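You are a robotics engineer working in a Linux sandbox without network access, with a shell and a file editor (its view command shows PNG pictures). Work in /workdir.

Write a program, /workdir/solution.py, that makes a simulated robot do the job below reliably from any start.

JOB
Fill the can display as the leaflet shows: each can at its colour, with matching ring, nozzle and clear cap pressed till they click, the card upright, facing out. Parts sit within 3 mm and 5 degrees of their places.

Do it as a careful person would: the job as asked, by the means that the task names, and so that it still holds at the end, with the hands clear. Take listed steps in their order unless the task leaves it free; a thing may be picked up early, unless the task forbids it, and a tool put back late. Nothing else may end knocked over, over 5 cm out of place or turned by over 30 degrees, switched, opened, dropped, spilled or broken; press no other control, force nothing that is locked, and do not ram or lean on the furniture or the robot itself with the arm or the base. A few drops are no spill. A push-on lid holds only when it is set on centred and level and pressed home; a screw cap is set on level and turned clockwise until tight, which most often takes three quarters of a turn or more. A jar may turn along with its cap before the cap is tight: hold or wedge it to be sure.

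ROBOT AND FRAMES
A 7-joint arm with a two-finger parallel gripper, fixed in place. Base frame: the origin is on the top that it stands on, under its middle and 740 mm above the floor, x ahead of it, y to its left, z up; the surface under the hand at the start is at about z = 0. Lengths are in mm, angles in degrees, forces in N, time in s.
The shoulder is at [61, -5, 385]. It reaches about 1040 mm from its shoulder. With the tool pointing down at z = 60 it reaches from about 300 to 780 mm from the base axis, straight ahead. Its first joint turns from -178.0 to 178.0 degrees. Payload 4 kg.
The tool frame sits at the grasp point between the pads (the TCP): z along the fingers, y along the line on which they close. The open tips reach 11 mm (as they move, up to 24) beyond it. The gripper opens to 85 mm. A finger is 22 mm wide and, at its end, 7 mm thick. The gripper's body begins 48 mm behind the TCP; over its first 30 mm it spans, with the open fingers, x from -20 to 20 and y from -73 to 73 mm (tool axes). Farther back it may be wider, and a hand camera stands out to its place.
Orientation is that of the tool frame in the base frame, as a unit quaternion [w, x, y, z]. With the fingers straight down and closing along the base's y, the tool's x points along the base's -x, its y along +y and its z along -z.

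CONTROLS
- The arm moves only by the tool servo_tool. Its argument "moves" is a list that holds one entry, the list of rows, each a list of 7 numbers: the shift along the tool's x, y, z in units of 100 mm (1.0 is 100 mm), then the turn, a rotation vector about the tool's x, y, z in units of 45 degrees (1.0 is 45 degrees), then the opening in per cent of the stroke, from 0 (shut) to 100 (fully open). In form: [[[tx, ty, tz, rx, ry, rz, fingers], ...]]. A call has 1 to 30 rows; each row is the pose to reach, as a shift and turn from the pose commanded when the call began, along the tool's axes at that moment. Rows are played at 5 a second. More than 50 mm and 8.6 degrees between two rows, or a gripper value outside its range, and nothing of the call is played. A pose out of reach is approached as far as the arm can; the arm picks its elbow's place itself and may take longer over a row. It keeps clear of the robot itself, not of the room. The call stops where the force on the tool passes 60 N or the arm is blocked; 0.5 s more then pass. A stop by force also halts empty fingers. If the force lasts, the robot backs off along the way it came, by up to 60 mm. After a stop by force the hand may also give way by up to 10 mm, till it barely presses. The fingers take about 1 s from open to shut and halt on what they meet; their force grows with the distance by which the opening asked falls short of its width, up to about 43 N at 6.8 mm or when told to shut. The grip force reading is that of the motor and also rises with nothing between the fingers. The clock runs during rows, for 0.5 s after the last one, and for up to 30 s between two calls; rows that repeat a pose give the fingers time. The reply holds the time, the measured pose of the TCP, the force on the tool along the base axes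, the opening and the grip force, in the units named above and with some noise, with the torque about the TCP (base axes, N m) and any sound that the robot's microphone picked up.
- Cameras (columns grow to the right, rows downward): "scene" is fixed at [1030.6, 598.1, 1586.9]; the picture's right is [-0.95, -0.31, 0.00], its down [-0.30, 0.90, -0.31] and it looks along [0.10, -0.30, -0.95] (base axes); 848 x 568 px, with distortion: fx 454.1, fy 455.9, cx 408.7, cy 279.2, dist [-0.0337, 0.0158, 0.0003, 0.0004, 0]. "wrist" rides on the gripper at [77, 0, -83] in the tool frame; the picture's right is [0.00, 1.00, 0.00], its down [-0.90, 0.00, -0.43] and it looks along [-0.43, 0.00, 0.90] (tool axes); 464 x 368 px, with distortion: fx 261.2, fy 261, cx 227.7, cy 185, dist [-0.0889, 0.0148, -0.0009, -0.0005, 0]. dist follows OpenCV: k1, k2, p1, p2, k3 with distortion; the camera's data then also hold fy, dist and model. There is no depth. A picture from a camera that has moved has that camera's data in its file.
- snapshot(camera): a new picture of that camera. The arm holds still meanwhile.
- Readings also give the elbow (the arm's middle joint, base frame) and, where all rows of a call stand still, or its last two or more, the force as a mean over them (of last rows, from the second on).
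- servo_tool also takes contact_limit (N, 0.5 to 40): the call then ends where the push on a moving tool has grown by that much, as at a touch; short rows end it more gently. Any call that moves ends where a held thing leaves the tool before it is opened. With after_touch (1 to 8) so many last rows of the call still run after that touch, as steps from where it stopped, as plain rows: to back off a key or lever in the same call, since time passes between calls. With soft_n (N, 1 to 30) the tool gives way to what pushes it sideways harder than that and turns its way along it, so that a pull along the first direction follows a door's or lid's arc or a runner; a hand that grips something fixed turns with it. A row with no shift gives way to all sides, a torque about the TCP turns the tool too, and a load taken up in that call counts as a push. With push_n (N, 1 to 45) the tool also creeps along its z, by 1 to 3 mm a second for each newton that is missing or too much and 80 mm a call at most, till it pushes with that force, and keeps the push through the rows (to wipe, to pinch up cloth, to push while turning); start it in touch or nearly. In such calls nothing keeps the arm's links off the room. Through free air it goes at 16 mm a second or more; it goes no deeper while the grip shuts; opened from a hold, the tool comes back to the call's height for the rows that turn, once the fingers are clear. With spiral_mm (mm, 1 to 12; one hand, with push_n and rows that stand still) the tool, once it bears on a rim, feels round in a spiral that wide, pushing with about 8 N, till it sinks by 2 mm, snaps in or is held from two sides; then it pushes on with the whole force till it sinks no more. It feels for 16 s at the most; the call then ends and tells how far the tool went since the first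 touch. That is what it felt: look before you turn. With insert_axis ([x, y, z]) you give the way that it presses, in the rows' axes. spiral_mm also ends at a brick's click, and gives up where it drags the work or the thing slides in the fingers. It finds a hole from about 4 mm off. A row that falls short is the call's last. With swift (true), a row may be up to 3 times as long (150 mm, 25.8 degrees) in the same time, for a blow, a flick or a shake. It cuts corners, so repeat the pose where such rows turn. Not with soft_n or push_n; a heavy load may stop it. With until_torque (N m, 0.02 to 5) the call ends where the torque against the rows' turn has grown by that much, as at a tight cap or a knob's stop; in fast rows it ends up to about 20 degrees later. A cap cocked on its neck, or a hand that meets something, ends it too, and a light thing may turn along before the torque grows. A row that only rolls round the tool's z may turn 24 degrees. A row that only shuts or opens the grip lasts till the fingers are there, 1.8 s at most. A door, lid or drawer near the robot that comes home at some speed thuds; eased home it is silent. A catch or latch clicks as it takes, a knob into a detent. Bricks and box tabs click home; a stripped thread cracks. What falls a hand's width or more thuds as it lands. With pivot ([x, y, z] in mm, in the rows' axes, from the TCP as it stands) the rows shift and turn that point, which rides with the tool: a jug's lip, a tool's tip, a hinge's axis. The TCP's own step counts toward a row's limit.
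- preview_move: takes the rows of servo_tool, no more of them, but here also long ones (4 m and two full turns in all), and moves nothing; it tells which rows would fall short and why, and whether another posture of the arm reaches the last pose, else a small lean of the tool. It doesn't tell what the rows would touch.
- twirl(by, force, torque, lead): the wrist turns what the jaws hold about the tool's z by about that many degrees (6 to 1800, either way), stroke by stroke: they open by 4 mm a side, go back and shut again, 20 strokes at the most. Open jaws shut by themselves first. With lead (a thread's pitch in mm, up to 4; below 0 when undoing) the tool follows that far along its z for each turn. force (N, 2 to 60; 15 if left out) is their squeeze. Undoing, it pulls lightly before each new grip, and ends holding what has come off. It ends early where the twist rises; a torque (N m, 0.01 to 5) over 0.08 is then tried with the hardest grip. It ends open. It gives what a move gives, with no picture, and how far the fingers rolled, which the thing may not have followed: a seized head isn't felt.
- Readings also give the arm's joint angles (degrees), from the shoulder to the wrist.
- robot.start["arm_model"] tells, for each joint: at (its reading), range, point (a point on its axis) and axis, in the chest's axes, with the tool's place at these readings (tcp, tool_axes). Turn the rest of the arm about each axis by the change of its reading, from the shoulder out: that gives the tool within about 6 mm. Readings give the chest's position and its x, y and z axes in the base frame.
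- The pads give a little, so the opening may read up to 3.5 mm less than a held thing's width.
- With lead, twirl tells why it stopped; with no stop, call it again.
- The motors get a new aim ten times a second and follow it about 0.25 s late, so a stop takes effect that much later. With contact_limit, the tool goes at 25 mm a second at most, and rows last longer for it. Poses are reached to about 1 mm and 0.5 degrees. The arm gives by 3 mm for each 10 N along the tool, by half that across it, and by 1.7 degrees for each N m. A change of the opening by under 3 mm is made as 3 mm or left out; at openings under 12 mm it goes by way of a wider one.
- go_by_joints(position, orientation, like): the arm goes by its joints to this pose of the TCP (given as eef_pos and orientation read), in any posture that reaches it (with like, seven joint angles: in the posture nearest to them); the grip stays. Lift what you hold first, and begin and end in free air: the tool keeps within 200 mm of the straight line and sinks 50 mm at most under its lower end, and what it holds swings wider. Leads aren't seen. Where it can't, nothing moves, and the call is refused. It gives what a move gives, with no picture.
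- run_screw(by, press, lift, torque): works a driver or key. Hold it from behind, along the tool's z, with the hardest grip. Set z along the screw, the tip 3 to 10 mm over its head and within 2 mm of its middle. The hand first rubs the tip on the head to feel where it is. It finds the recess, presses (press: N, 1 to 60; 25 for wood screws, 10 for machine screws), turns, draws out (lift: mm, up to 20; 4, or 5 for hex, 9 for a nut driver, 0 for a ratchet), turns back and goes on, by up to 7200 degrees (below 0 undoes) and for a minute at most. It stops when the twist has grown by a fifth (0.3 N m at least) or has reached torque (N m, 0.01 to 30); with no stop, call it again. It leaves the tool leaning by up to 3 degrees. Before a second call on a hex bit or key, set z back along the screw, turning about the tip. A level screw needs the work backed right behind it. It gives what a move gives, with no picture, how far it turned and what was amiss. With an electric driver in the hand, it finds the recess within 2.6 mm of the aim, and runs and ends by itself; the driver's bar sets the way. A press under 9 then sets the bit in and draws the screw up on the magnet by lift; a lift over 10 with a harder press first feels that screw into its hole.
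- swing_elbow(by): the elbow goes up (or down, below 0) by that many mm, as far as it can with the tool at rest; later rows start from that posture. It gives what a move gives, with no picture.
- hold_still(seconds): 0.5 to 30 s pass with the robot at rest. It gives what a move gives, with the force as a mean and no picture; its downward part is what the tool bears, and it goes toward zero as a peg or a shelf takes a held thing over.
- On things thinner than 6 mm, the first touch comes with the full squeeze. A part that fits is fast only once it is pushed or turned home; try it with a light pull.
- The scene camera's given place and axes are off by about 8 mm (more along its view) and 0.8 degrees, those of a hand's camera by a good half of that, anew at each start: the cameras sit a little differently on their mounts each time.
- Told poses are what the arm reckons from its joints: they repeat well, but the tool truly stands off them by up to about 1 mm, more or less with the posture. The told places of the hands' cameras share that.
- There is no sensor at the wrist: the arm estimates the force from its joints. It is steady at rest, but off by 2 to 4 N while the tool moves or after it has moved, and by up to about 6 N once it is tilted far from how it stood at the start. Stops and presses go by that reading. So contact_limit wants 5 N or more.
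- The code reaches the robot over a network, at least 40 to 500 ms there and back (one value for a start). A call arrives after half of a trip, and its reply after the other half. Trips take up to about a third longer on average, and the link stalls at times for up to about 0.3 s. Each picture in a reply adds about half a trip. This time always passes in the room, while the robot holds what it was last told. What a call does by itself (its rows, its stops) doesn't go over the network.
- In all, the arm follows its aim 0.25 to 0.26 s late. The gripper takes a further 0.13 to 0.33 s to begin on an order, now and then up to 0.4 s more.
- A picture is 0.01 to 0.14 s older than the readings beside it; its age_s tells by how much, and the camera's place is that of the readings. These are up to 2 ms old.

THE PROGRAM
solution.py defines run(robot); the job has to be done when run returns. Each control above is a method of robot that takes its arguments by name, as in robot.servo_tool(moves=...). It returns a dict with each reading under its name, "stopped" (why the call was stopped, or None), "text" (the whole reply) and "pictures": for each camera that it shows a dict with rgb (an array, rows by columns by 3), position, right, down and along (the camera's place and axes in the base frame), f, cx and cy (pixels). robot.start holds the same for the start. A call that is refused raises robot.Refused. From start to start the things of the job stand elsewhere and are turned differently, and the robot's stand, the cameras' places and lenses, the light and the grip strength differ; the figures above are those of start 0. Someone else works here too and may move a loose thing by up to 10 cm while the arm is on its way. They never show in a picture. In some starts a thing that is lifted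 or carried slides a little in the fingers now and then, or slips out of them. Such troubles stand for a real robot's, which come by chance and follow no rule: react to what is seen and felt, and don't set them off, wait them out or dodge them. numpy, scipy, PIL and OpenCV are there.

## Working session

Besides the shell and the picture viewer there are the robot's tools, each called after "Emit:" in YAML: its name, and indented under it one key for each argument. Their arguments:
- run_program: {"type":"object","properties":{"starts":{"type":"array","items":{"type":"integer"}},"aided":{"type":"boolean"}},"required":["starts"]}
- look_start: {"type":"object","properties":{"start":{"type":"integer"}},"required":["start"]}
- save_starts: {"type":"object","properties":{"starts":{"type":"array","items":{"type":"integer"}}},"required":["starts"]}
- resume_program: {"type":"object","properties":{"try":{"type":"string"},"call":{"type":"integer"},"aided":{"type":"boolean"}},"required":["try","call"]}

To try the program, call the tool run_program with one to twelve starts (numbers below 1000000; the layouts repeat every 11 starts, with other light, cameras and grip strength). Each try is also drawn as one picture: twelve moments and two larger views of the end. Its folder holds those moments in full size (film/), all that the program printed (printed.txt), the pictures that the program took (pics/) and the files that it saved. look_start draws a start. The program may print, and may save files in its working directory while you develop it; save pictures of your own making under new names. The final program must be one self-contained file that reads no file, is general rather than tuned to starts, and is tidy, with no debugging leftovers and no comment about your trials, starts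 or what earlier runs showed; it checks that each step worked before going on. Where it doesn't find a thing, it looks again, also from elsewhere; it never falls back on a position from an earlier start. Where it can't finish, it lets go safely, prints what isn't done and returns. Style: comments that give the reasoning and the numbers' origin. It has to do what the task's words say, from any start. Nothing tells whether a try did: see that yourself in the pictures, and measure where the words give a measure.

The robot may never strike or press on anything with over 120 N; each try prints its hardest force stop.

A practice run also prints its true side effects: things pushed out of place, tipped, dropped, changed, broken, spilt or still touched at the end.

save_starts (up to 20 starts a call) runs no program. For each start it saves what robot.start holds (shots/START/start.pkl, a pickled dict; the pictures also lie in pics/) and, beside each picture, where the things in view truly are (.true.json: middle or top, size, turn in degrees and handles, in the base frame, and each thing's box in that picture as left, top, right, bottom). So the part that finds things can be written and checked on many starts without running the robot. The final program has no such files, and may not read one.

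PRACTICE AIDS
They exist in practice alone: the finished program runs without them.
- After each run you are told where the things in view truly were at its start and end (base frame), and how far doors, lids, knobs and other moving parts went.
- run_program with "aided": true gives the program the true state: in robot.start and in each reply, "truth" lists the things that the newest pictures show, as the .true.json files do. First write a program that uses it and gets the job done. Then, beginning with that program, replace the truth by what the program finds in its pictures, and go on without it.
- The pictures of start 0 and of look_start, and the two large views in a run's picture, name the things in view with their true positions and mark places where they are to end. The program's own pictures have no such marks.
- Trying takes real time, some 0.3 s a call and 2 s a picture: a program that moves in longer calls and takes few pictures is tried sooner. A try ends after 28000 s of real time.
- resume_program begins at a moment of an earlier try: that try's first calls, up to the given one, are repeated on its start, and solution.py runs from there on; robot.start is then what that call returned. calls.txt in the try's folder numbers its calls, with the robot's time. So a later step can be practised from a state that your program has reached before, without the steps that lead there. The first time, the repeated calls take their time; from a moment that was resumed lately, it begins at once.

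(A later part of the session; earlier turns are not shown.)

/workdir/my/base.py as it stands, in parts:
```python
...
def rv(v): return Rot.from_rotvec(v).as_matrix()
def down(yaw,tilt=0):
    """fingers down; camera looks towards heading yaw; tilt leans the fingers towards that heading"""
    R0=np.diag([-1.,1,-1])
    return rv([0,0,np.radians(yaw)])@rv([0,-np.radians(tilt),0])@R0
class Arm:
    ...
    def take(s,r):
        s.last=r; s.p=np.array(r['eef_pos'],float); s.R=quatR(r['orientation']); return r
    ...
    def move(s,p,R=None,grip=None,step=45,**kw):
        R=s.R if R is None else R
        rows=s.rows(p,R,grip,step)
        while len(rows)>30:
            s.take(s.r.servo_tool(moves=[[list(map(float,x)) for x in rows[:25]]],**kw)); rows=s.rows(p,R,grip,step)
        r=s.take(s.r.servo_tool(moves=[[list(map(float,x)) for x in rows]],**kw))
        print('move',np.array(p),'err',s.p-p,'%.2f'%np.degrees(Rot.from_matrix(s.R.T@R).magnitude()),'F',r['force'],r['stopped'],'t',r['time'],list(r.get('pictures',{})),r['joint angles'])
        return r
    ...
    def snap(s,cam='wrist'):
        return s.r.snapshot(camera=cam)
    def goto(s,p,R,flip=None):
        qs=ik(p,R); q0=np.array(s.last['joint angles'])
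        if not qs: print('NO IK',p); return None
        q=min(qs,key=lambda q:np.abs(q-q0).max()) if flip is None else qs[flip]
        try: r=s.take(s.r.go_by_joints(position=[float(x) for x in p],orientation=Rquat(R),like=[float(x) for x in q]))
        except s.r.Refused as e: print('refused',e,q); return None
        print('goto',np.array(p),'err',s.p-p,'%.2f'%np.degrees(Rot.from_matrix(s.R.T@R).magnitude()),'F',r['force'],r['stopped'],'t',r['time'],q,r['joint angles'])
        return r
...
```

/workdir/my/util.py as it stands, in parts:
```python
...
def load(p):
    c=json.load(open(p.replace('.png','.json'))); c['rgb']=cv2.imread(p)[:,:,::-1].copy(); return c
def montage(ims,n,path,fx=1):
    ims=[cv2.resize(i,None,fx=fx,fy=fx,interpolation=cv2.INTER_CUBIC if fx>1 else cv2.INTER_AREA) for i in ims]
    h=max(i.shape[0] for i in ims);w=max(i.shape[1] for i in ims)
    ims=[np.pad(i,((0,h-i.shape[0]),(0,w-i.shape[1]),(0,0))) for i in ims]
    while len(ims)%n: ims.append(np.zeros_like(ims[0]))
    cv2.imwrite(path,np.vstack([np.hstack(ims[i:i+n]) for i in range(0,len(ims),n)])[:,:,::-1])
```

View /workdir/my/a.png

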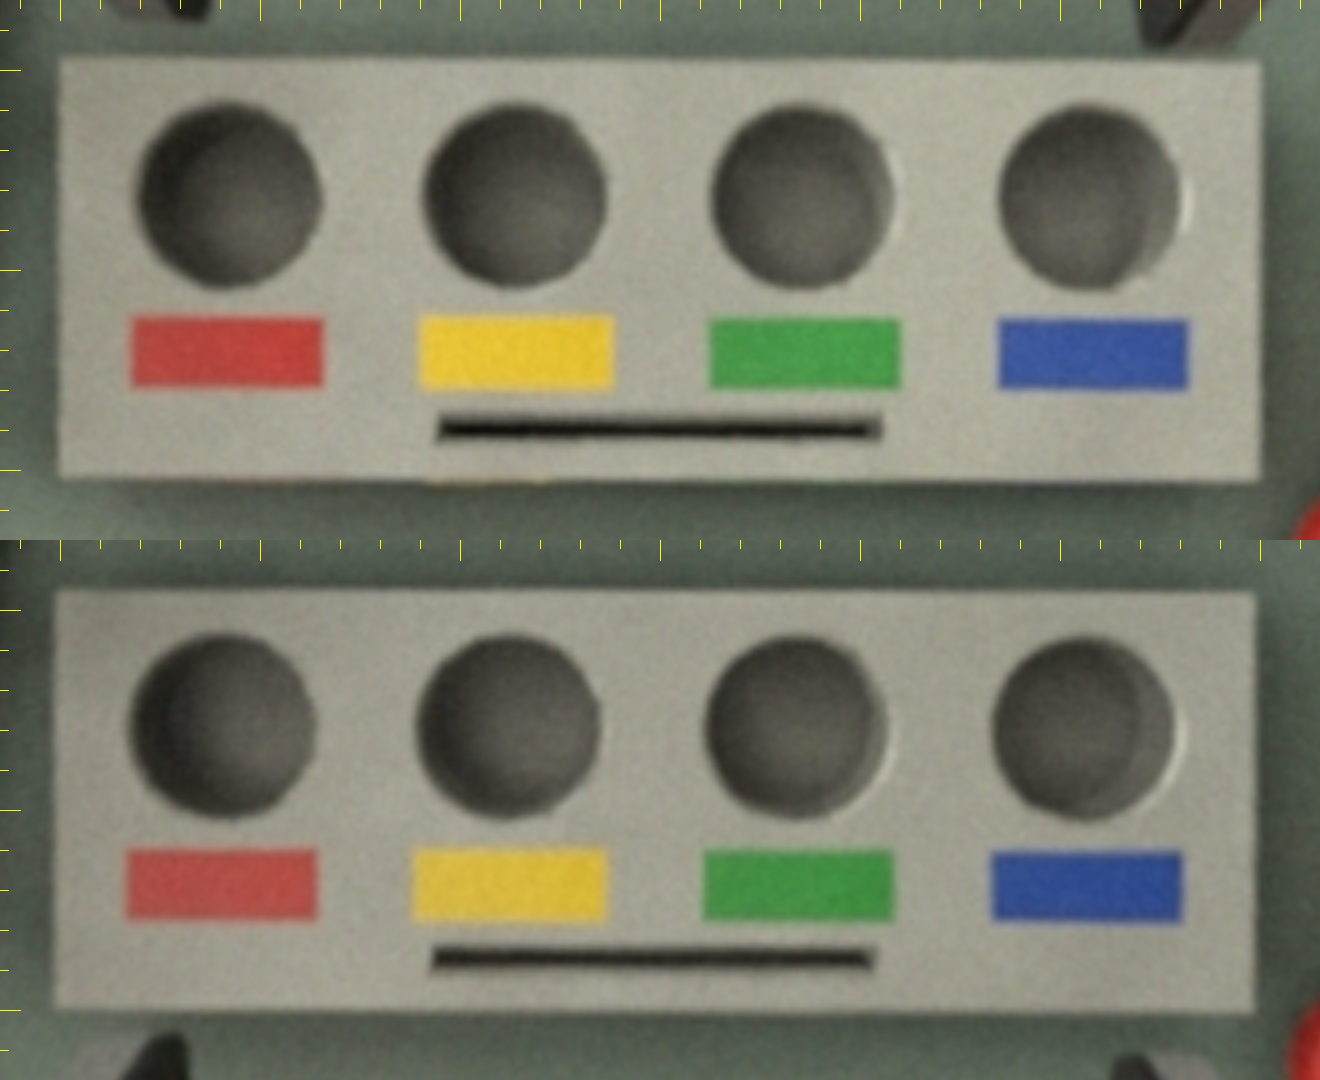

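```bash
cd /workdir; cat >> my/base.py <<'EOF'
def brief(r):
    return ' | '.join(l for l in r['text'].split('\n') if not l.startswith(('chest','elbow','joint','orient')))
def _hold(s,grip,n=3,**kw):
    s.grip=grip
    r=s.take(s.r.servo_tool(moves=[[[0,0,0,0,0,0,grip]]*n],**kw)); print('   hold',kw,brief(r)); return r
Arm.hold=_hold
def _touch(s,dz,lim=8,**kw):
    rows=s.rows(s.p+[0,0,-dz],s.R,step=5)
    r=s.take(s.r.servo_tool(moves=[[list(map(float,x)) for x in rows]],contact_limit=lim,**kw)); print('   touch',brief(r)); return r
Arm.touch=_touch
EOF
sed -i "s/,list(r.get('pictures',{})),r\['joint angles'\])/)/" my/base.py
cat my/base.py > solution.py; cat >> solution.py <<'EOF'
def run(robot):
    a=Arm(robot)
    H=np.array([505,114,0.]); Rh=rv([0,0,np.radians(-30)])
    pk=H+Rh@[108,18,0]
    a.move(a.p+[0,0,40])
    a.goto([551,-112,300],down(90)); R=down(180); a.goto([551,-112,200],R); a.snap()
    a.move([551,-112,98],R); a.snap(); a.hold(0,1); a.snap()
    a.move([551,-112,220],R); a.snap()
    a.move([*pk[:2],220],R); a.move([*pk[:2],130],R); a.snap()
    a.touch(45); a.snap()
    a.hold(0,5,push_n=10,spiral_mm=4); a.snap()
    a.hold(100,1); a.move([*pk[:2],160],R); a.snap(); a.move([*pk[:2],220],R); a.snap()
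    for name,xy,z,op in (('ring',[464,327],8,70),('nozzle',[605,412],8,40),('cap',[534,460],8,85)):
        print('=====',name)
        tip={'ring':24,'nozzle':27,'cap':34}[name]
        R=down(200)
        a.goto([*xy,200],R); a.move([*xy,80],R,grip=op); a.snap(); a.move([*xy,z+tip],R); a.snap(); a.hold(0,1); a.snap()
        a.move([*xy,220],R); a.snap()
        a.goto([*pk[:2],220],R); a.move([*pk[:2],175],R); a.snap()
        a.touch(50); a.snap()
        a.hold(0,5,push_n=25,spiral_mm=4); a.snap()
        a.hold(op,1); a.move([*pk[:2],175],R); a.snap(); a.move([*pk[:2],220],R)
EOF
```

```text
(no output)
```

Emit:
run_program:
  starts: [0]

```text
start 0: the program ran to its end; ended at 163 s after 82 calls; force stops 0; side effects: cd nozzle0 on the floor; cd cap1 on the floor; picture: runs/006_start0/film.png
truly, at the start (base frame, mm): can display holder middle [505.0, 114.0, 15.0], turned -30.0 degrees; red pocket can middle [406.0, -227.0, 71.0], turned 144.0 degrees; yellow pocket can middle [510.0, -186.0, 71.0], turned -177.0 degrees; green pocket can middle [414.0, -133.0, 71.0], turned -153.0 degrees; blue pocket can middle [551.0, -112.0, 71.0], turned -168.0 degrees; display card middle [603.0, -178.0, 41.0], turned 83.0 degrees; red colour ring middle [538.0, 316.0, 14.0], turned 101.0 degrees; spray nozzle middle [605.0, 412.0, 16.0], turned 90.0 degrees; clear overcap middle [619.0, 516.0, 28.0], turned 80.0 degrees; yellow colour ring middle [366.0, 293.0, 6.0], turned 81.0 degrees; spray nozzle middle [528.0, 412.0, 16.0], turned 90.0 degrees; clear overcap middle [534.0, 460.0, 28.0], turned 177.0 degrees; green colour ring middle [653.0, 432.0, 11.0], turned -86.0 degrees; spray nozzle middle [500.0, 415.0, 16.0], turned 170.0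 degrees; clear overcap middle [384.0, 565.0, 20.0], turned 106.0 degrees; blue colour ring middle [464.0, 327.0, 14.0], turned 139.0 degrees
truly, at the end (base frame, mm): can display holder middle [503.0, 109.0, 15.0], turned -33.0 degrees; red pocket can middle [406.0, -227.0, 71.0], turned 144.0 degrees; yellow pocket can middle [510.0, -186.0, 71.0], turned -177.0 degrees; green pocket can middle [414.0, -133.0, 71.0], turned -153.0 degrees; blue pocket can middle [604.0, 66.0, 71.0], turned -166.0 degrees; display card middle [603.0, -178.0, 41.0], turned 83.0 degrees; red colour ring middle [538.0, 316.0, 14.0], turned 101.0 degrees; clear overcap middle [619.0, 516.0, 28.0], turned 80.0 degrees; yellow colour ring middle [366.0, 293.0, 6.0], turned 81.0 degrees; spray nozzle middle [529.0, 412.0, 16.0], turned 90.0 degrees; clear overcap middle [586.0, 171.0, -717.0], turned -50.0 degrees; green colour ring middle [653.0, 432.0, 11.0], turned -86.0 degrees; spray nozzle middle [500.0, 415.0, 16.0], turned 170.0 degrees; clear overcap middle [384.0, 565.0, 20.0], turned 106.0 degrees; blue colour ring middle [604.0, 67.0, 119.0], turned 134.0 degrees; spray nozzle middle [375.0, 412.0, 16.0], turned 90.0 degrees
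pose now lies on the row's line, as far along as the tool got
   hold {'push_n': 25, 'spiral_mm': 4} time: 117.5 | eef_pos: [607.0, 66.0, 162.5] | force: [1.8, 0.4, 6.0] | mean force: [-0.36, -0.75, 8.54] | moment: [0.38, 0.32, -0.17] | opening: 14.8 | gripper_force: 42.9 | the tool went since the first touch: [-1.5, -9.0, -3.3]
   hold {} time: 119.8 | eef_pos: [607.0, 65.8, 162.3] | force: [1.4, -0.5, -0.4] | mean force: [1.36, -0.48, -0.45] | moment: [0.3, 0.24, -0.13] | opening: 34.4 | gripper_force: 0.0
move [607.53  75.59 175.  ] err [-1.63 -1.09 -4.4 ] 0.62 F [0.6, -2.6, -0.7] None t 120.8
move [607.53  75.59 220.  ] err [-0.43  0.01  0.3 ] 0.17 F [0.3, -1.5, -0.6] None t 122.3
===== cap
goto [534 460 200] err [ 0.1 -0.6  0.2] 0.23 F [0.2, -2.4, 1.1] None t 125.8 [ 44.14  58.86   0.    48.33   0.    72.81 -24.14] [44.1, 58.9, 0.6, 48.2, -0.7, 73.0, -23.5]
move [534 460  80] err [ 0.1  0.4 -0.2] 0.23 F [-0.5, -1.3, -0.1] None t 127.3
move [534 460  42] err [2.4 1.2 3. ] 0.33 F [1.0, -1.2, -1.3] None t 128.6
   hold {} time: 131.2 | eef_pos: [534.2, 459.7, 42.3] | force: [0.4, -0.8, -1.1] | mean force: [0.49, -0.86, -1.06] | moment: [0.08, 0.08, -0.14] | opening: 46.4 | gripper_force: 42.2
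move [534 460 220] err [ 0.4  1.5 -0.8] 0.17 F [0.9, -1.2, 0.3] None t 133.8
goto [607.53  75.59 220.  ] err [-0.13 -0.49  0.  ] 0.17 F [0.5, -0.2, -1.4] None t 136.9 [ 7.86 42.64  0.   78.99  0.   58.37 12.14] [6.8, 42.6, -1.4, 79.1, 1.0, 58.2, 11.7]
move [607.53  75.59 175.  ] err [ 0.27 -0.09 -0.5 ] 0.17 F [-0.3, -2.0, 1.0] None t 138.1
   touch time: 139.8 | eef_pos: [608.0, 75.6, 171.7] | force: [-0.2, -2.0, -0.1] | moment: [0.21, -0.2, 0.03] | opening: 46.4 | gripper_force: 41.7 | stopped in row 3: the force on the tool changed by as much as was asked; the commanded pose now lies on the row's line, as far along as the tool got
   hold {'push_n': 25, 'spiral_mm': 4} time: 158.5 | eef_pos: [608.9, 76.2, 158.9] | force: [-0.7, -1.7, 9.0] | mean force: [-0.26, -1.9, 7.75] | moment: [0.06, -0.03, -0.07] | opening: 46.4 | gripper_force: 42.4 | the tool went since the first touch: [0.2, 0.4, -0.2]
   hold {} time: 160.8 | eef_pos: [608.8, 76.4, 159.0] | force: [0.8, -1.3, 0.8] | mean force: [0.74, -1.31, 0.94] | moment: [0.1, -0.09, -0.09] | opening: 72.0 | gripper_force: 0.0 | heard: thud
move [607.53  75.59 175.  ] err [-1.83 -0.99 -5.5 ] 0.70 F [0.9, -1.4, -0.1] None t 161.8
move [607.53  75.59 220.  ] err [ 0.37 -0.09  0.7 ] 0.32 F [1.4, -1.2, -0.4] None t 163.3
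```

```bash
cd /workdir; cut -c1-330 runs/006_start0/printed.txt | head -42; python3 -c "
import sys,glob; sys.path.insert(0,'my')
from util import *
fs=sorted(glob.glob('runs/006_start0/pics/*wrist.png'))[1:]
print(len(fs))
ims=[load(f)['rgb'][::-1,::-1] for f in fs]
montage([i[20:260,110:360] for i in ims],8,'my/a.png',1)
"
```

```text
move [ 525.  -141.2  353.5] err [-0.3  0.5  0.8] 0.11 F [0.0, -0.9, -1.0] None t 0.8
goto [ 551 -112  300] err [ 0.2 -0.1 -0.1] 0.11 F [-1.0, -2.0, 0.0] None t 5.0 [-12.85  31.42   0.    83.88   0.    64.69 -77.15] [-11.6, 31.4, 2.4, 84.0, -1.4, 64.6, -75.8]
goto [ 551 -112  200] err [ 0.   0.  -0.5] 0.16 F [0.5, -1.2, 2.3] None t 10.4 [-12.85  38.81   0.    91.46   0.    49.73  12.85] [-13.4, 38.8, -0.6, 91.5, 0.5, 49.6, 12.7]
move [ 551 -112   98] err [ 0.  -0.1  0.7] 0.00 F [-0.1, -0.8, 0.8] None t 12.1
   hold {} time: 14.6 | eef_pos: [550.6, -111.6, 98.8] | force: [-0.3, -0.8, 0.8] | mean force: [-0.3, -0.88, 0.58] | moment: [0.23, -0.18, -0.07] | opening: 44.8 | gripper_force: 43.0
move [ 551 -112  220] err [ 0.3 -0.3  0.6] 0.34 F [1.1, -0.7, -1.2] None t 16.3
move [607.53  75.59 220.  ] err [ 0.77  0.41 -0.8 ] 0.23 F [-0.7, -0.5, -1.6] None t 18.4
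move [607.53  75.59 130.  ] err [-0.13 -0.79  0.1 ] 0.26 F [0.0, -1.3, -2.1] None t 19.6
   touch time: 22.5 | eef_pos: [607.2, 75.3, 98.9] | force: [-0.9, 0.0, 2.2] | moment: [0.31, 0.0, 0.03] | opening: 44.8 | gripper_force: 42.6 | stopped in row 9: the force on the tool changed by as much as was asked; the commanded pose now lies on the row's line, as far along as the tool got
   hold {'push_n': 10, 'spiral_mm': 4} time: 38.2 | eef_pos: [601.6, 65.7, 98.8] | force: [5.4, 2.5, 4.6] | mean force: [-0.96, -0.27, 6.72] | moment: [0.51, -0.01, -0.11] | opening: 44.8 | gripper_force: 42.5 | the tool went since the first touch: [-6.1, -9.7, -0.1]
   hold {} time: 40.7 | eef_pos: [601.8, 65.6, 98.7] | force: [1.2, -1.3, -0.7] | mean force: [1.18, -1.08, -0.62] | moment: [0.25, 0.19, -0.14] | opening: 84.8 | gripper_force: 0.1
move [607.53  75.59 160.  ] err [-4.73 -1.79 -4.6 ] 1.18 F [0.3, -0.9, 0.4] None t 42.0
move [607.53  75.59 220.  ] err [ 0.27 -0.09  0.  ] 0.00 F [0.7, -0.7, -0.5] None t 43.5
===== ring
goto [464 327 200] err [-0.1  0.8  0.1] 0.04 F [2.3, -1.5, -0.7] None t 46.1 [ 38.99  40.51   0.    87.88   0.    51.61 -18.99] [38.6, 40.6, -0.5, 87.8, 0.5, 51.7, -19.3]
move [464 327  80] err [-0.1 -0.7  0. ] 0.26 F [0.9, -0.5, 1.1] None t 47.5
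move [464 327  32] err [ 0.6 -0.2  0.1] 0.12 F [-0.7, -1.8, 1.6] None t 49.0
   hold {} time: 51.1 | eef_pos: [464.0, 326.7, 31.9] | force: [-0.7, -1.8, 1.9] | mean force: [-0.7, -1.81, 1.69] | moment: [0.08, -0.1, -0.15] | opening: 38.8 | gripper_force: 43.4
move [464 327 220] err [ 0.3  0.  -0.9] 0.12 F [-0.3, -0.9, 0.1] None t 53.9
goto [607.53  75.59 220.  ] err [0.07 0.71 0.4 ] 0.12 F [0.7, -1.7, -1.0] None t 57.5 [ 7.86 42.64  0.   78.99  0.   58.37 12.14] [7.1, 42.6, -1.3, 79.0, 1.0, 58.2, 11.5]
move [607.53  75.59 175.  ] err [-0.53 -0.69 -0.8 ] 0.17 F [0.2, -1.2, 0.8] None t 58.6
   touch time: 61.3 | eef_pos: [607.3, 75.0, 149.9] | force: [-0.9, -0.9, 2.1] | moment: [0.05, -0.16, -0.01] | opening: 38.8 | gripper_force: 42.8 | stopped in row 8: the force on the tool changed by as much as was asked; the commanded pose now lies on the row's line, as far along as the tool got
   hold {'push_n': 25, 'spiral_mm': 4} time: 79.0 | eef_pos: [608.4, 75.8, 149.7] | force: [-0.8, -2.0, 9.0] | mean force: [0.05, -1.13, 8.26] | moment: [0.07, -0.25, -0.05] | opening: 38.8 | gripper_force: 42.7 | the tool went since the first touch: [0.1, 0.5, -0.1]
   hold {} time: 81.1 | eef_pos: [608.0, 75.8, 149.6] | force: [0.0, -1.3, 1.0] | mean force: [-0.07, -1.31, 0.98] | moment: [0.21, -0.24, -0.06] | opening: 59.6 | gripper_force: 0.0
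move [607.53  75.59 175.  ] err [-1.43  0.21 -4.9 ] 0.96 F [0.7, -0.5, -1.1] None t 82.0
move [607.53  75.59 220.  ] err [0.17 0.01 0.5 ] 0.34 F [1.1, -0.5, 0.0] None t 83.7
===== nozzle
goto [605 412 200] err [-0.4  0.4 -0.1] 0.30 F [0.8, -1.2, -0.7] None t 86.5 [ 37.09  63.2    0.    38.74   0.    78.06 -17.09] [37.0, 63.4, 0.0, 38.3, 0.1, 78.4, -17.0]
move [605 412  80] err [ 0.2  0.2 -0.4] 0.15 F [0.1, -2.5, -0.7] None t 88.1
move [605 412  35] err [2.9 1.6 4.1] 0.66 F [-0.6, -1.4, 1.0] None t 89.3
   hold {} time: 91.4 | eef_pos: [605.7, 412.8, 35.7] | force: [0.3, -1.2, 0.5] | mean force: [0.38, -1.23, 0.48] | moment: [0.06, 0.07, -0.14] | opening: 14.8 | gripper_force: 42.6
move [605 412 220] err [-0.5 -0.8 -0.4] 0.27 F [0.7, -0.6, -0.3] None t 93.5
goto [607.53  75.59 220.  ] err [0.07 0.41 0.5 ] 0.27 F [0.2, -0.4, 1.1] None t 96.6 [ 7.86 42.64  0.   78.99  0.   58.37 12.14] [7.5, 42.6, -0.3, 79.0, -0.1, 58.3, 12.4]
move [607.53  75.59 175.  ] err [-0.13  0.41 -0.3 ] 0.36 F [0.3, 0.4, 0.4] None t 97.8
   touch time: 99.8 | eef_pos: [607.6, 75.1, 166.2] | force: [0.1, -0.2, 0.2] | moment: [0.12, 0.0, 0.05] | opening: 14.8 | gripper_force: 42.9 | stopped in row 5: the force on the tool changed by as much as was asked; the commanded pose now lies on the row's line, as far along as the tool got
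   hold {'push_n': 25, 'spiral_mm': 4} time: 117.5 | eef_pos: [607.0, 66.0, 162.5] | force: [1.8, 0.4, 6.0] | mean force: [-0.36, -0.75, 8.54] | moment: [0.38, 0.32, -0.17] | opening: 14.8 | gripper_force: 42.9 | the tool went since the first touch: [-1.5, -9.0, -3.3]
   hold {} time: 119.8 | eef_pos: [607.0, 65.8, 162.3] | force: [1.4, -0.5, -0.4] | mean force: [1.36, -0.48, -0.45] | moment: [0.3, 0.24, -0.13] | opening: 34.4 | gripper_force: 0.0
move [607.53  75.59 175.  ] err [-1.63 -1.09 -4.4 ] 0.62 F [0.6, -2.6, -0.7] None t 120.8
move [607.53  75.59 220.  ] err [-0.43  0.01  0.3 ] 0.17 F [0.3, -1.5, -0.6] None t 122.3
===== cap
goto [534 460 200] err [ 0.1 -0.6  0.2] 0.23 F [0.2, -2.4, 1.1] None t 125.8 [ 44.14  58.86   0.    48.33   0.    72.81 -24.14] [44.1, 58.9, 0.6, 48.2, -0.7, 73.0, -23.5]
move [534 460  80] err [ 0.1  0.4 -0.2] 0.23 F [-0.5, -1.3, -0.1] None t 127.3
33
```

View /workdir/my/a.png

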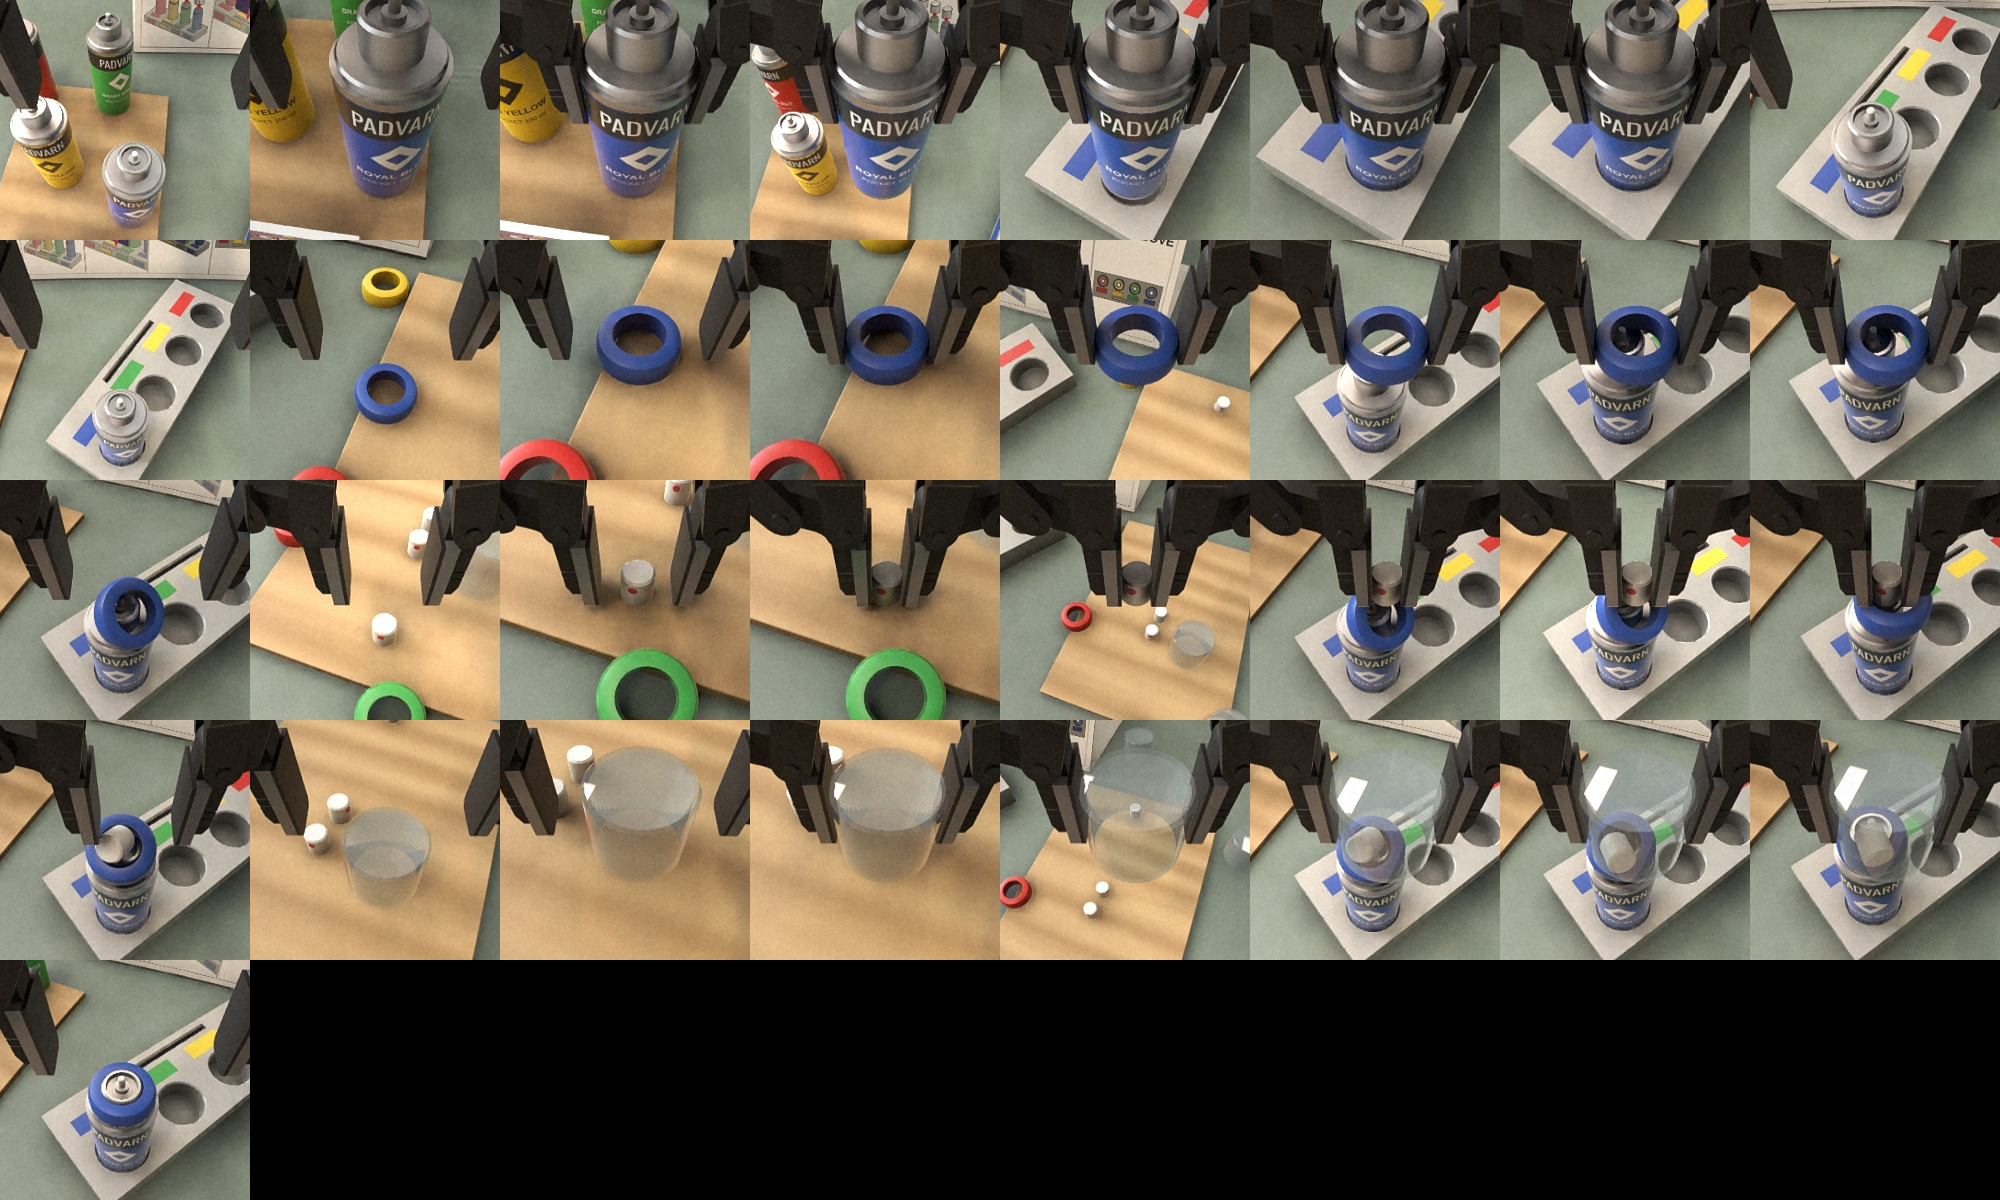

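```bash
cd /workdir; cat >> my/base.py <<'EOF'
def _fine(s,p,R=None,grip=None):
    R=s.R if R is None else R
    if grip is not None: s.grip=grip
    for i in range(3):
        rows=s.rows(p,R,step=30); rows+=[rows[-1]]*2
        r=s.take(s.r.servo_tool(moves=[[list(map(float,x)) for x in rows]]))
        e=s.p-p; print('  fine',np.array(p),e,'%.2f'%np.degrees(Rot.from_matrix(s.R.T@R).magnitude()),r['stopped'],r.get('heard'))
        if np.linalg.norm(e)<.4: break
Arm.fine=_fine
def _steps(s,n,dz,fmax):
    for i in range(n):
        r=s.take(s.r.servo_tool(moves=[[[0,0,dz/100,0,0,0,s.grip]]*3])); print('    step',s.p,r['mean force'],r['moment'],r['opening'],r.get('heard'),r['stopped'])
        if r['mean force'][2]>fmax: break
Arm.steps=_steps
EOF
cat my/base.py > solution.py; cat >> solution.py <<'EOF'
def run(robot):
    a=Arm(robot)
    H=np.array([505,114,0.]); Rh=rv([0,0,np.radians(-30)])
    pk=H+Rh@[108,18,0]
    a.move(a.p+[0,0,40])
    a.goto([551,-112,300],down(90)); R=down(180); a.goto([551,-112,200],R)
    a.fine([551,-112,98],R); a.hold(0,1)
    a.move([551,-112,220],R)
    a.move([*pk[:2],220],R); a.fine([*pk[:2],130],R); a.snap()
    a.touch(45); a.snap()
    a.hold(100,1); a.fine([*pk[:2],160],R); a.snap(); a.move([*pk[:2],220],R)
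    for name,xy,z,op,z0 in (('ring',[464,327],8,70,155),('nozzle',[605,412],8,40,165),('cap',[534,460],8,85,160)):
        print('=====',name)
        tip={'ring':24,'nozzle':27,'cap':40}[name]
        R=down(200)
        a.goto([*xy,200],R); a.move([*xy,80],R,grip=op); a.fine([*xy,z+tip],R); a.hold(0,1)
        a.move([*xy,220],R)
        a.goto([*pk[:2],220],R); a.fine([*pk[:2],z0+10],R); a.snap()
        a.touch(50); a.snap()
        a.steps(16,1,33); a.snap()
        a.steps(1,-8,33)
        a.hold(op,1); a.fine([*pk[:2],175],R); a.snap(); a.move([*pk[:2],220],R)
EOF
```

```text
(no output)
```

Emit:
run_program:
  starts: [0]

```text
start 0: the program ran to its end; ended at 182 s after 127 calls; force stops 0; side effects: none; picture: runs/007_start0/film.png
truly, at the start (base frame, mm): can display holder middle [505.0, 114.0, 15.0], turned -30.0 degrees; red pocket can middle [406.0, -227.0, 71.0], turned 144.0 degrees; yellow pocket can middle [510.0, -186.0, 71.0], turned -177.0 degrees; green pocket can middle [414.0, -133.0, 71.0], turned -153.0 degrees; blue pocket can middle [551.0, -112.0, 71.0], turned -168.0 degrees; display card middle [603.0, -178.0, 41.0], turned 83.0 degrees; red colour ring middle [538.0, 316.0, 14.0], turned 101.0 degrees; spray nozzle middle [605.0, 412.0, 16.0], turned 90.0 degrees; clear overcap middle [619.0, 516.0, 28.0], turned 80.0 degrees; yellow colour ring middle [366.0, 293.0, 6.0], turned 81.0 degrees; spray nozzle middle [528.0, 412.0, 16.0], turned 90.0 degrees; clear overcap middle [534.0, 460.0, 28.0], turned 177.0 degrees; green colour ring middle [653.0, 432.0, 11.0], turned -86.0 degrees; spray nozzle middle [500.0, 415.0, 16.0], turned 170.0 degrees; clear overcap middle [384.0, 565.0, 20.0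], turned 106.0 degrees; blue colour ring middle [464.0, 327.0, 14.0], turned 139.0 degrees
truly, at the end (base frame, mm): can display holder middle [506.0, 114.0, 15.0], turned -30.0 degrees; red pocket can middle [406.0, -227.0, 71.0], turned 144.0 degrees; yellow pocket can middle [510.0, -186.0, 71.0], turned -177.0 degrees; green pocket can middle [414.0, -133.0, 71.0], turned -153.0 degrees; blue pocket can middle [608.0, 75.0, 71.0], turned -168.0 degrees; display card middle [603.0, -178.0, 41.0], turned 83.0 degrees; red colour ring middle [538.0, 316.0, 14.0], turned 101.0 degrees; spray nozzle middle [608.0, 75.0, 134.0], turned 90.0 degrees; clear overcap middle [619.0, 516.0, 28.0], turned 80.0 degrees; yellow colour ring middle [366.0, 293.0, 6.0], turned 81.0 degrees; spray nozzle middle [529.0, 412.0, 16.0], turned 90.0 degrees; clear overcap middle [608.0, 75.0, 128.0], turned 177.0 degrees; green colour ring middle [653.0, 432.0, 11.0], turned -86.0 degrees; spray nozzle middle [500.0, 415.0, 16.0], turned 169.0 degrees; clear overcap middle [384.0, 565.0, 20.0], turned 106.0 degrees; blue colour ring middle [608.0, 75.0, 118.0], turned 139.0 degrees
4] None t 144.8 [ 7.86 42.64  0.   78.99  0.   58.37 12.14] [7.0, 42.8, -1.1, 78.8, 0.9, 58.6, 11.7]
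  fine [607.53  75.59 170.  ] [-0.23  0.91 -0.1 ] 0.18 None None
  fine [607.53  75.59 170.  ] [-0.03 -0.29 -0.3 ] 0.18 None None
  fine [607.53  75.59 170.  ] [-0.13 -0.19 -0.2 ] 0.82 None None
   touch time: 151.3 | eef_pos: [607.5, 75.5, 149.3] | force: [1.1, -0.6, 1.6] | moment: [0.17, 0.15, -0.12] | opening: 46.4 | gripper_force: 41.9 | stopped in row 6: the force on the tool changed by as much as was asked; the commanded pose now lies on the row's line, as far along as the tool got
    step [607.6  75.5 149.2] [1.24, -0.6, 2.88] [0.17, 0.14, -0.15] 46.4 None None
    step [607.9  75.6 149.1] [0.67, -0.67, 4.81] [0.1, 0.12, -0.11] 46.4 None None
    step [608.   75.7 149.1] [-0.04, -0.82, 6.64] [0.1, 0.14, -0.13] 46.4 None None
    step [608.1  75.6 149.1] [0.39, -0.63, 7.92] [0.12, 0.12, -0.12] 46.4 None None
    step [608.3  75.6 149. ] [0.01, -0.67, 9.44] [0.1, 0.11, -0.12] 46.4 None None
    step [608.7  75.6 148.6] [-0.48, -0.7, 10.99] [0.1, 0.1, -0.13] 46.4 None None
    step [608.4  75.8 148.1] [-0.28, -0.73, 11.89] [0.12, 0.19, -0.01] 46.4 snap None
    step [608.5  75.8 148. ] [-0.5, -0.92, 13.23] [0.13, 0.22, 0.01] 46.4 None None
    step [608.5  75.8 148. ] [-1.09, -1.01, 14.97] [0.12, 0.25, -0.01] 46.4 None None
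    step [608.6  75.9 148. ] [-1.74, -1.08, 16.72] [0.14, 0.26, -0.02] 46.4 None None
    step [608.7  75.9 148. ] [-2.43, -1.22, 18.4] [0.13, 0.26, -0.04] 46.4 None None
    step [608.8  75.9 148. ] [-3.09, -1.34, 20.09] [0.14, 0.26, 0.01] 46.4 None None
    step [608.8  75.9 148. ] [-2.65, -1.13, 21.41] [0.15, 0.26, -0.01] 46.4 None None
    step [609.   76.2 148. ] [-3.81, -1.32, 23.23] [0.15, 0.25, 0.05] 46.4 None None
    step [609.1  76.2 147.9] [-3.84, -1.27, 24.71] [0.17, 0.25, 0.07] 46.4 None None
    step [609.2  76.2 147.9] [-4.48, -1.33, 26.31] [0.17, 0.23, 0.03] 46.4 None None
    step [608.8  76.2 148. ] [-0.14, -0.67, 12.93] [0.32, -0.04, -0.05] 46.4 None None
   hold {} time: 176.8 | eef_pos: [609.0, 76.3, 148.0] | force: [0.9, -1.0, 1.1] | mean force: [0.83, -0.99, 1.38] | moment: [0.31, 0.02, -0.06] | opening: 72.0 | gripper_force: 0.1
  fine [607.53  75.59 175.  ] [-1.43 -0.29 -7.3 ] 0.79 None None
  fine [607.53  75.59 175.  ] [-0.03 -0.49  0.4 ] 0.30 None None
  fine [607.53  75.59 175.  ] [ 0.07  0.11 -0.2 ] 0.30 None None
move [607.53  75.59 220.  ] err [-0.43 -0.09  0.7 ] 0.30 F [0.6, -1.2, 0.2] None t 182.3
```

```bash
cd /workdir; cut -c1-200 runs/007_start0/printed.txt | grep -v goto | sed -n 1,95p | grep -v "^move"| awk '/step/{n++; if(n%2==0 && $0!~/snap|click/) next} {print}'; python3 -c "
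import sys,glob; sys.path.insert(0,'my')
from util import *
fs=sorted(glob.glob('runs/007_start0/pics/*wrist.png'))[1:]
print(len(fs))
ims=[load(f)['rgb'][::-1,::-1] for f in fs]
montage([i[50:240,150:330] for i in ims[3:]],6,'my/a.png',1.7)
"
```

```text
  fine [ 551 -112   98] [-0.1 -0.2  0.4] 0.16 None None
  fine [ 551 -112   98] [-0.1 -0.1  0.5] 0.16 None None
  fine [ 551 -112   98] [-0.1  0.  -0.5] 0.50 None None
   hold {} time: 17.2 | eef_pos: [551.0, -111.7, 97.8] | force: [0.1, -0.1, 0.8] | mean force: [0.09, -0.34, 0.85] | moment: [0.08, -0.15, -0.09] | opening: 44.8 | gripper_force: 42.5
  fine [607.53  75.59 130.  ] [-0.43 -0.59  0.2 ] 0.54 None None
  fine [607.53  75.59 130.  ] [-0.13  0.71 -0.2 ] 0.26 None None
  fine [607.53  75.59 130.  ] [ 0.27 -0.29  0.7 ] 0.26 None None
   touch time: 27.9 | eef_pos: [607.3, 75.3, 97.6] | force: [0.6, -0.9, 1.5] | moment: [0.19, 0.11, 0.13] | opening: 44.8 | gripper_force: 43.0 | stopped in row 10: the force on the tool changed by as
   hold {} time: 30.0 | eef_pos: [607.7, 74.8, 97.8] | force: [0.7, -1.7, 0.8] | mean force: [0.8, -1.13, 1.03] | moment: [0.24, 0.21, -0.09] | opening: 85.2 | gripper_force: 0.1
  fine [607.53  75.59 160.  ] [-0.03  0.21 -0.2 ] 0.62 None None
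===== ring
  fine [464 327  32] [0.  0.  0.3] 0.54 None None
   hold {} time: 40.3 | eef_pos: [464.2, 327.6, 32.4] | force: [0.7, -2.1, 0.4] | mean force: [0.64, -1.97, 0.27] | moment: [0.29, -0.08, -0.11] | opening: 38.8 | gripper_force: 42.8
  fine [607.53  75.59 165.  ] [0.47 1.11 0.4 ] 0.38 None None
  fine [607.53  75.59 165.  ] [-0.23 -0.19  0.1 ] 0.52 None None
   touch time: 50.1 | eef_pos: [607.8, 75.2, 138.2] | force: [0.4, -0.7, 1.9] | moment: [0.07, -0.16, -0.05] | opening: 38.8 | gripper_force: 42.4 | stopped in row 7: the force on the tool changed by 
    step [608.   75.2 138.1] [0.44, -0.72, 2.68] [0.11, -0.11, 0.0] 38.8 None None
    step [608.   75.3 137.9] [-0.2, -0.81, 6.52] [0.03, -0.19, 0.03] 38.8 None None
    step [608.2  75.2 137.8] [-1.0, -0.93, 9.62] [0.02, -0.11, 0.0] 38.8 None None
    step [608.9  75.4 137.5] [-2.01, -1.12, 12.94] [0.0, -0.07, 0.0] 38.8 None None
    step [609.3  75.3 137.6] [-1.8, -1.03, 15.62] [0.01, -0.09, -0.01] 38.8 None None
    step [609.2  75.5 136.6] [-3.18, -1.24, 18.76] [0.0, 0.02, 0.03] 38.8 snap None
    step [609.2  75.6 136.6] [-3.78, -1.35, 21.48] [0.01, 0.06, 0.01] 38.8 None None
    step [609.4  75.7 136.6] [-5.07, -1.52, 24.95] [0.01, 0.1, 0.0] 38.8 None None
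    step [609.2  75.7 136.6] [-1.13, -1.02, 13.1] [0.04, -0.08, 0.03] 38.8 None None
   hold {} time: 75.5 | eef_pos: [609.2, 75.7, 136.5] | force: [0.2, -1.7, 1.1] | mean force: [0.25, -1.49, 1.44] | moment: [0.14, 0.01, -0.04] | opening: 59.6 | gripper_force: 0.1
  fine [607.53  75.59 175.  ] [-1.53 -0.49 -6.5 ] 0.23 None None
  fine [607.53  75.59 175.  ] [-0.13  0.11 -0.3 ] 0.26 None None
===== nozzle
  fine [605 412  35] [-1.3 -1.5 -2.6] 0.18 None None
  fine [605 412  35] [ 0.  -0.4  0.2] 0.52 None None
  fine [605 412  35] [0.5 0.7 0. ] 0.18 None None
   hold {} time: 90.2 | eef_pos: [605.5, 412.7, 35.2] | force: [0.2, -1.5, -0.4] | mean force: [0.2, -1.56, -0.49] | moment: [0.09, -0.16, -0.12] | opening: 14.8 | gripper_force: 43.1
  fine [607.53  75.59 175.  ] [-0.13  0.21 -0.4 ] 0.48 None None
  fine [607.53  75.59 175.  ] [ 0.07 -0.19 -0.2 ] 0.18 None None
   touch time: 99.9 | eef_pos: [608.0, 75.5, 158.4] | force: [-0.2, -1.2, 0.1] | moment: [0.18, -0.1, -0.15] | opening: 14.8 | gripper_force: 42.9 | stopped in row 7: the force on the tool changed by 
    step [608.   75.5 158. ] [-0.25, -1.11, 4.29] [0.19, -0.04, -0.15] 14.8 None None
    step [608.3  75.7 157.6] [-0.85, -1.26, 6.14] [0.24, -0.03, -0.18] 14.8 None None
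    step [608.5  75.6 156.2] [-0.94, -1.15, 7.88] [0.26, -0.12, -0.1] 14.8 None None
    step [608.9  75.5 155.6] [-1.39, -1.81, 9.78] [0.23, -0.1, -0.09] 14.8 None None
    step [608.7  76.  152.9] [-0.5, -1.58, 8.45] [0.04, 0.13, 0.01] 14.8 snap None
    step [608.8  75.9 152.9] [-0.76, -0.87, 9.42] [0.08, 0.14, 0.02] 14.8 None None
    step [609.   75.9 152.9] [-1.98, -0.83, 12.78] [0.09, 0.17, 0.0] 14.8 None None
    step [609.5  75.9 153. ] [-3.21, -1.08, 16.21] [0.07, 0.2, 0.03] 14.8 None None
    step [609.7  75.9 153. ] [-3.93, -1.22, 19.21] [0.03, 0.25, -0.01] 14.8 None None
   hold {} time: 125.4 | eef_pos: [608.4, 75.7, 152.9] | force: [0.6, -0.7, 0.0] | mean force: [0.69, -0.67, 0.31] | moment: [0.26, 0.1, -0.06] | opening: 34.4 | gripper_force: 0.1
  fine [607.53  75.59 175.  ] [-0.63 -0.39 -2.7 ] 0.18 None None
  fine [607.53  75.59 175.  ] [ 0.07 -0.09 -0.7 ] 0.43 None None
  fine [607.53  75.59 175.  ] [-0.33  0.81  0.3 ] 0.46 None None
===== cap
  fine [534 460  48] [-0.1  0.1  0.5] 0.27 None None
  fine [534 460  48] [-0.1  0.3 -0.1] 0.52 None None
   hold {} time: 140.3 | eef_pos: [534.0, 460.3, 48.1] | force: [0.7, -0.4, 0.2] | mean force: [0.74, -0.33, 0.15] | moment: [0.08, -0.06, 0.02] | opening: 46.4 | gripper_force: 42.1
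  fine [607.53  75.59 170.  ] [-0.23  0.91 -0.1 ] 0.18 None None
  fine [607.53  75.59 170.  ] [-0.03 -0.29 -0.3 ] 0.18 None None
  fine [607.53  75.59 170.  ] [-0.13 -0.19 -0.2 ] 0.82 None None
   touch time: 151.3 | eef_pos: [607.5, 75.5, 149.3] | force: [1.1, -0.6, 1.6] | moment: [0.17, 0.15, -0.12] | opening: 46.4 | gripper_force: 41.9 | stopped in row 6: the force on the tool changed by 
    step [607.6  75.5 149.2] [1.24, -0.6, 2.88] [0.17, 0.14, -0.15] 46.4 None None
    step [608.   75.7 149.1] [-0.04, -0.82, 6.64] [0.1, 0.14, -0.13] 46.4 None None
    step [608.3  75.6 149. ] [0.01, -0.67, 9.44] [0.1, 0.11, -0.12] 46.4 None None
    step [608.4  75.8 148.1] [-0.28, -0.73, 11.89] [0.12, 0.19, -0.01] 46.4 snap None
    step [608.5  75.8 148. ] [-1.09, -1.01, 14.97] [0.12, 0.25, -0.01] 46.4 None None
15
```

View /workdir/my/a.png

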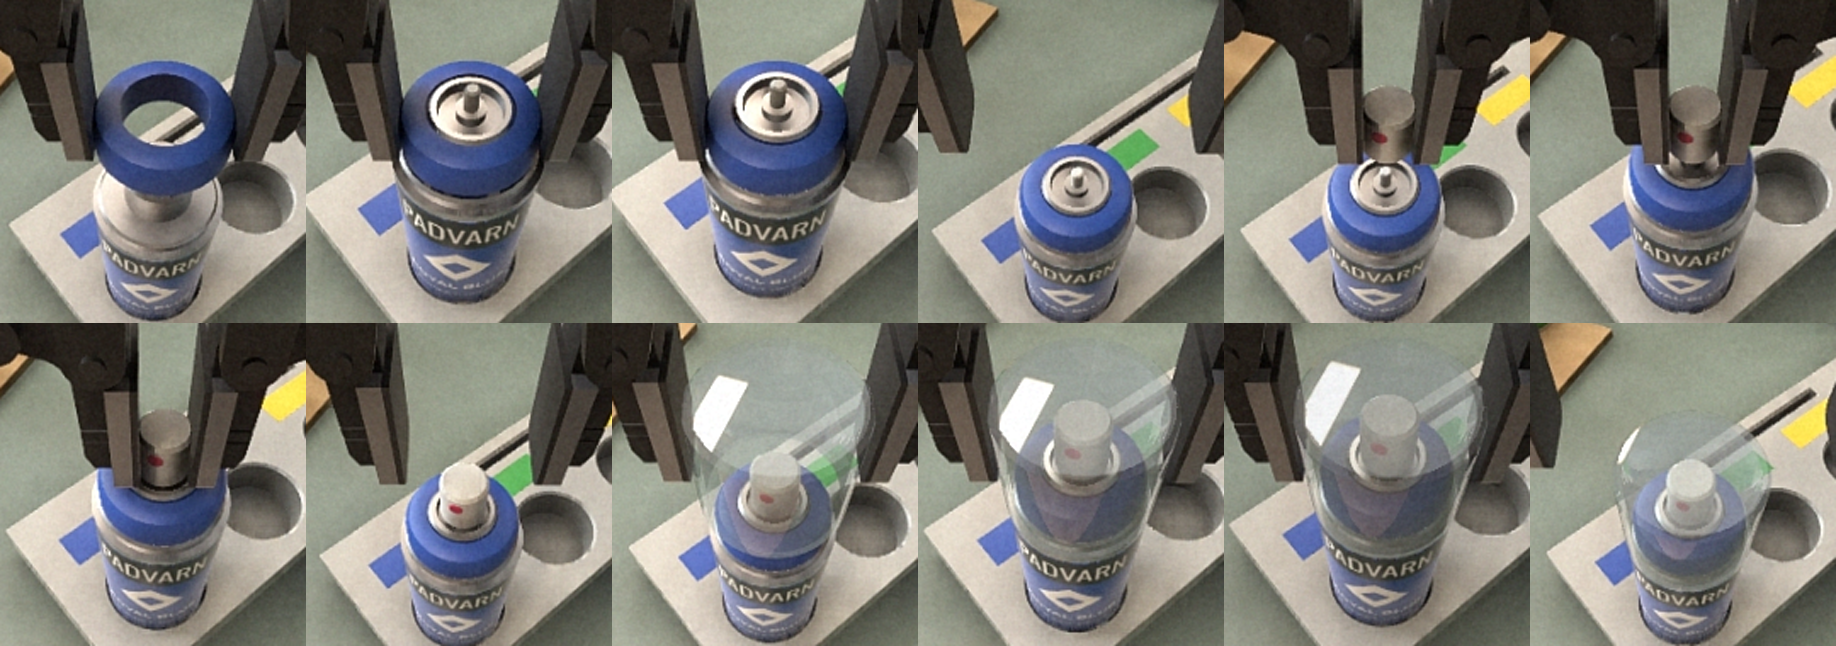

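```bash
cd /workdir
stat -c '%y %n' runs/007_start0/* runs/007_start0/pics/000_wrist.png | head; 
cat my/base.py > solution.py; cat >> solution.py <<'EOF'
def run(robot):
    import builtins,pickle
    global print
    f=open('log.txt','w'); print=lambda *a,**k: builtins.print(*a,file=f,flush=True)
    a=Arm(robot); t=time.time()
    a.move(a.p*[1,1,0]+[0,0,400])
    b0=np.degrees(np.arctan2(a.p[1],a.p[0]))
    bs=[-45,-12,21,54]
    if b0>5: bs=bs[::-1]
    def view(b,r,h,pitch):
        R=down(b+180,-pitch-25.5); c=np.array([60+r*np.cos(np.radians(b)),r*np.sin(np.radians(b)),h])
        return c-R@[77,0,-83],R
    a.goto(a.p,down(b0+(-90 if a.last['joint angles'][6]>0 else 90)))
    for b in bs: a.goto(*view(b,360,520,-12)); a.snap()
    for b in bs[::-1]: a.goto(*view(b,520,500,15)); a.snap()
    builtins.print('real',time.time()-t)
EOF
```

```text
1970-01-01 00:00:00.000000000 +0000 runs/007_start0/calls.txt
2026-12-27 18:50:16.589153608 +0000 runs/007_start0/film
1970-01-01 00:00:00.000000000 +0000 runs/007_start0/film.png
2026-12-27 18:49:58.093411436 +0000 runs/007_start0/pics
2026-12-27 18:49:59.054301404 +0000 runs/007_start0/printed.txt
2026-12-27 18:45:02.095963823 +0000 runs/007_start0/solution.py
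1970-01-01 00:00:00.000000000 +0000 runs/007_start0/pics/000_wrist.png
```

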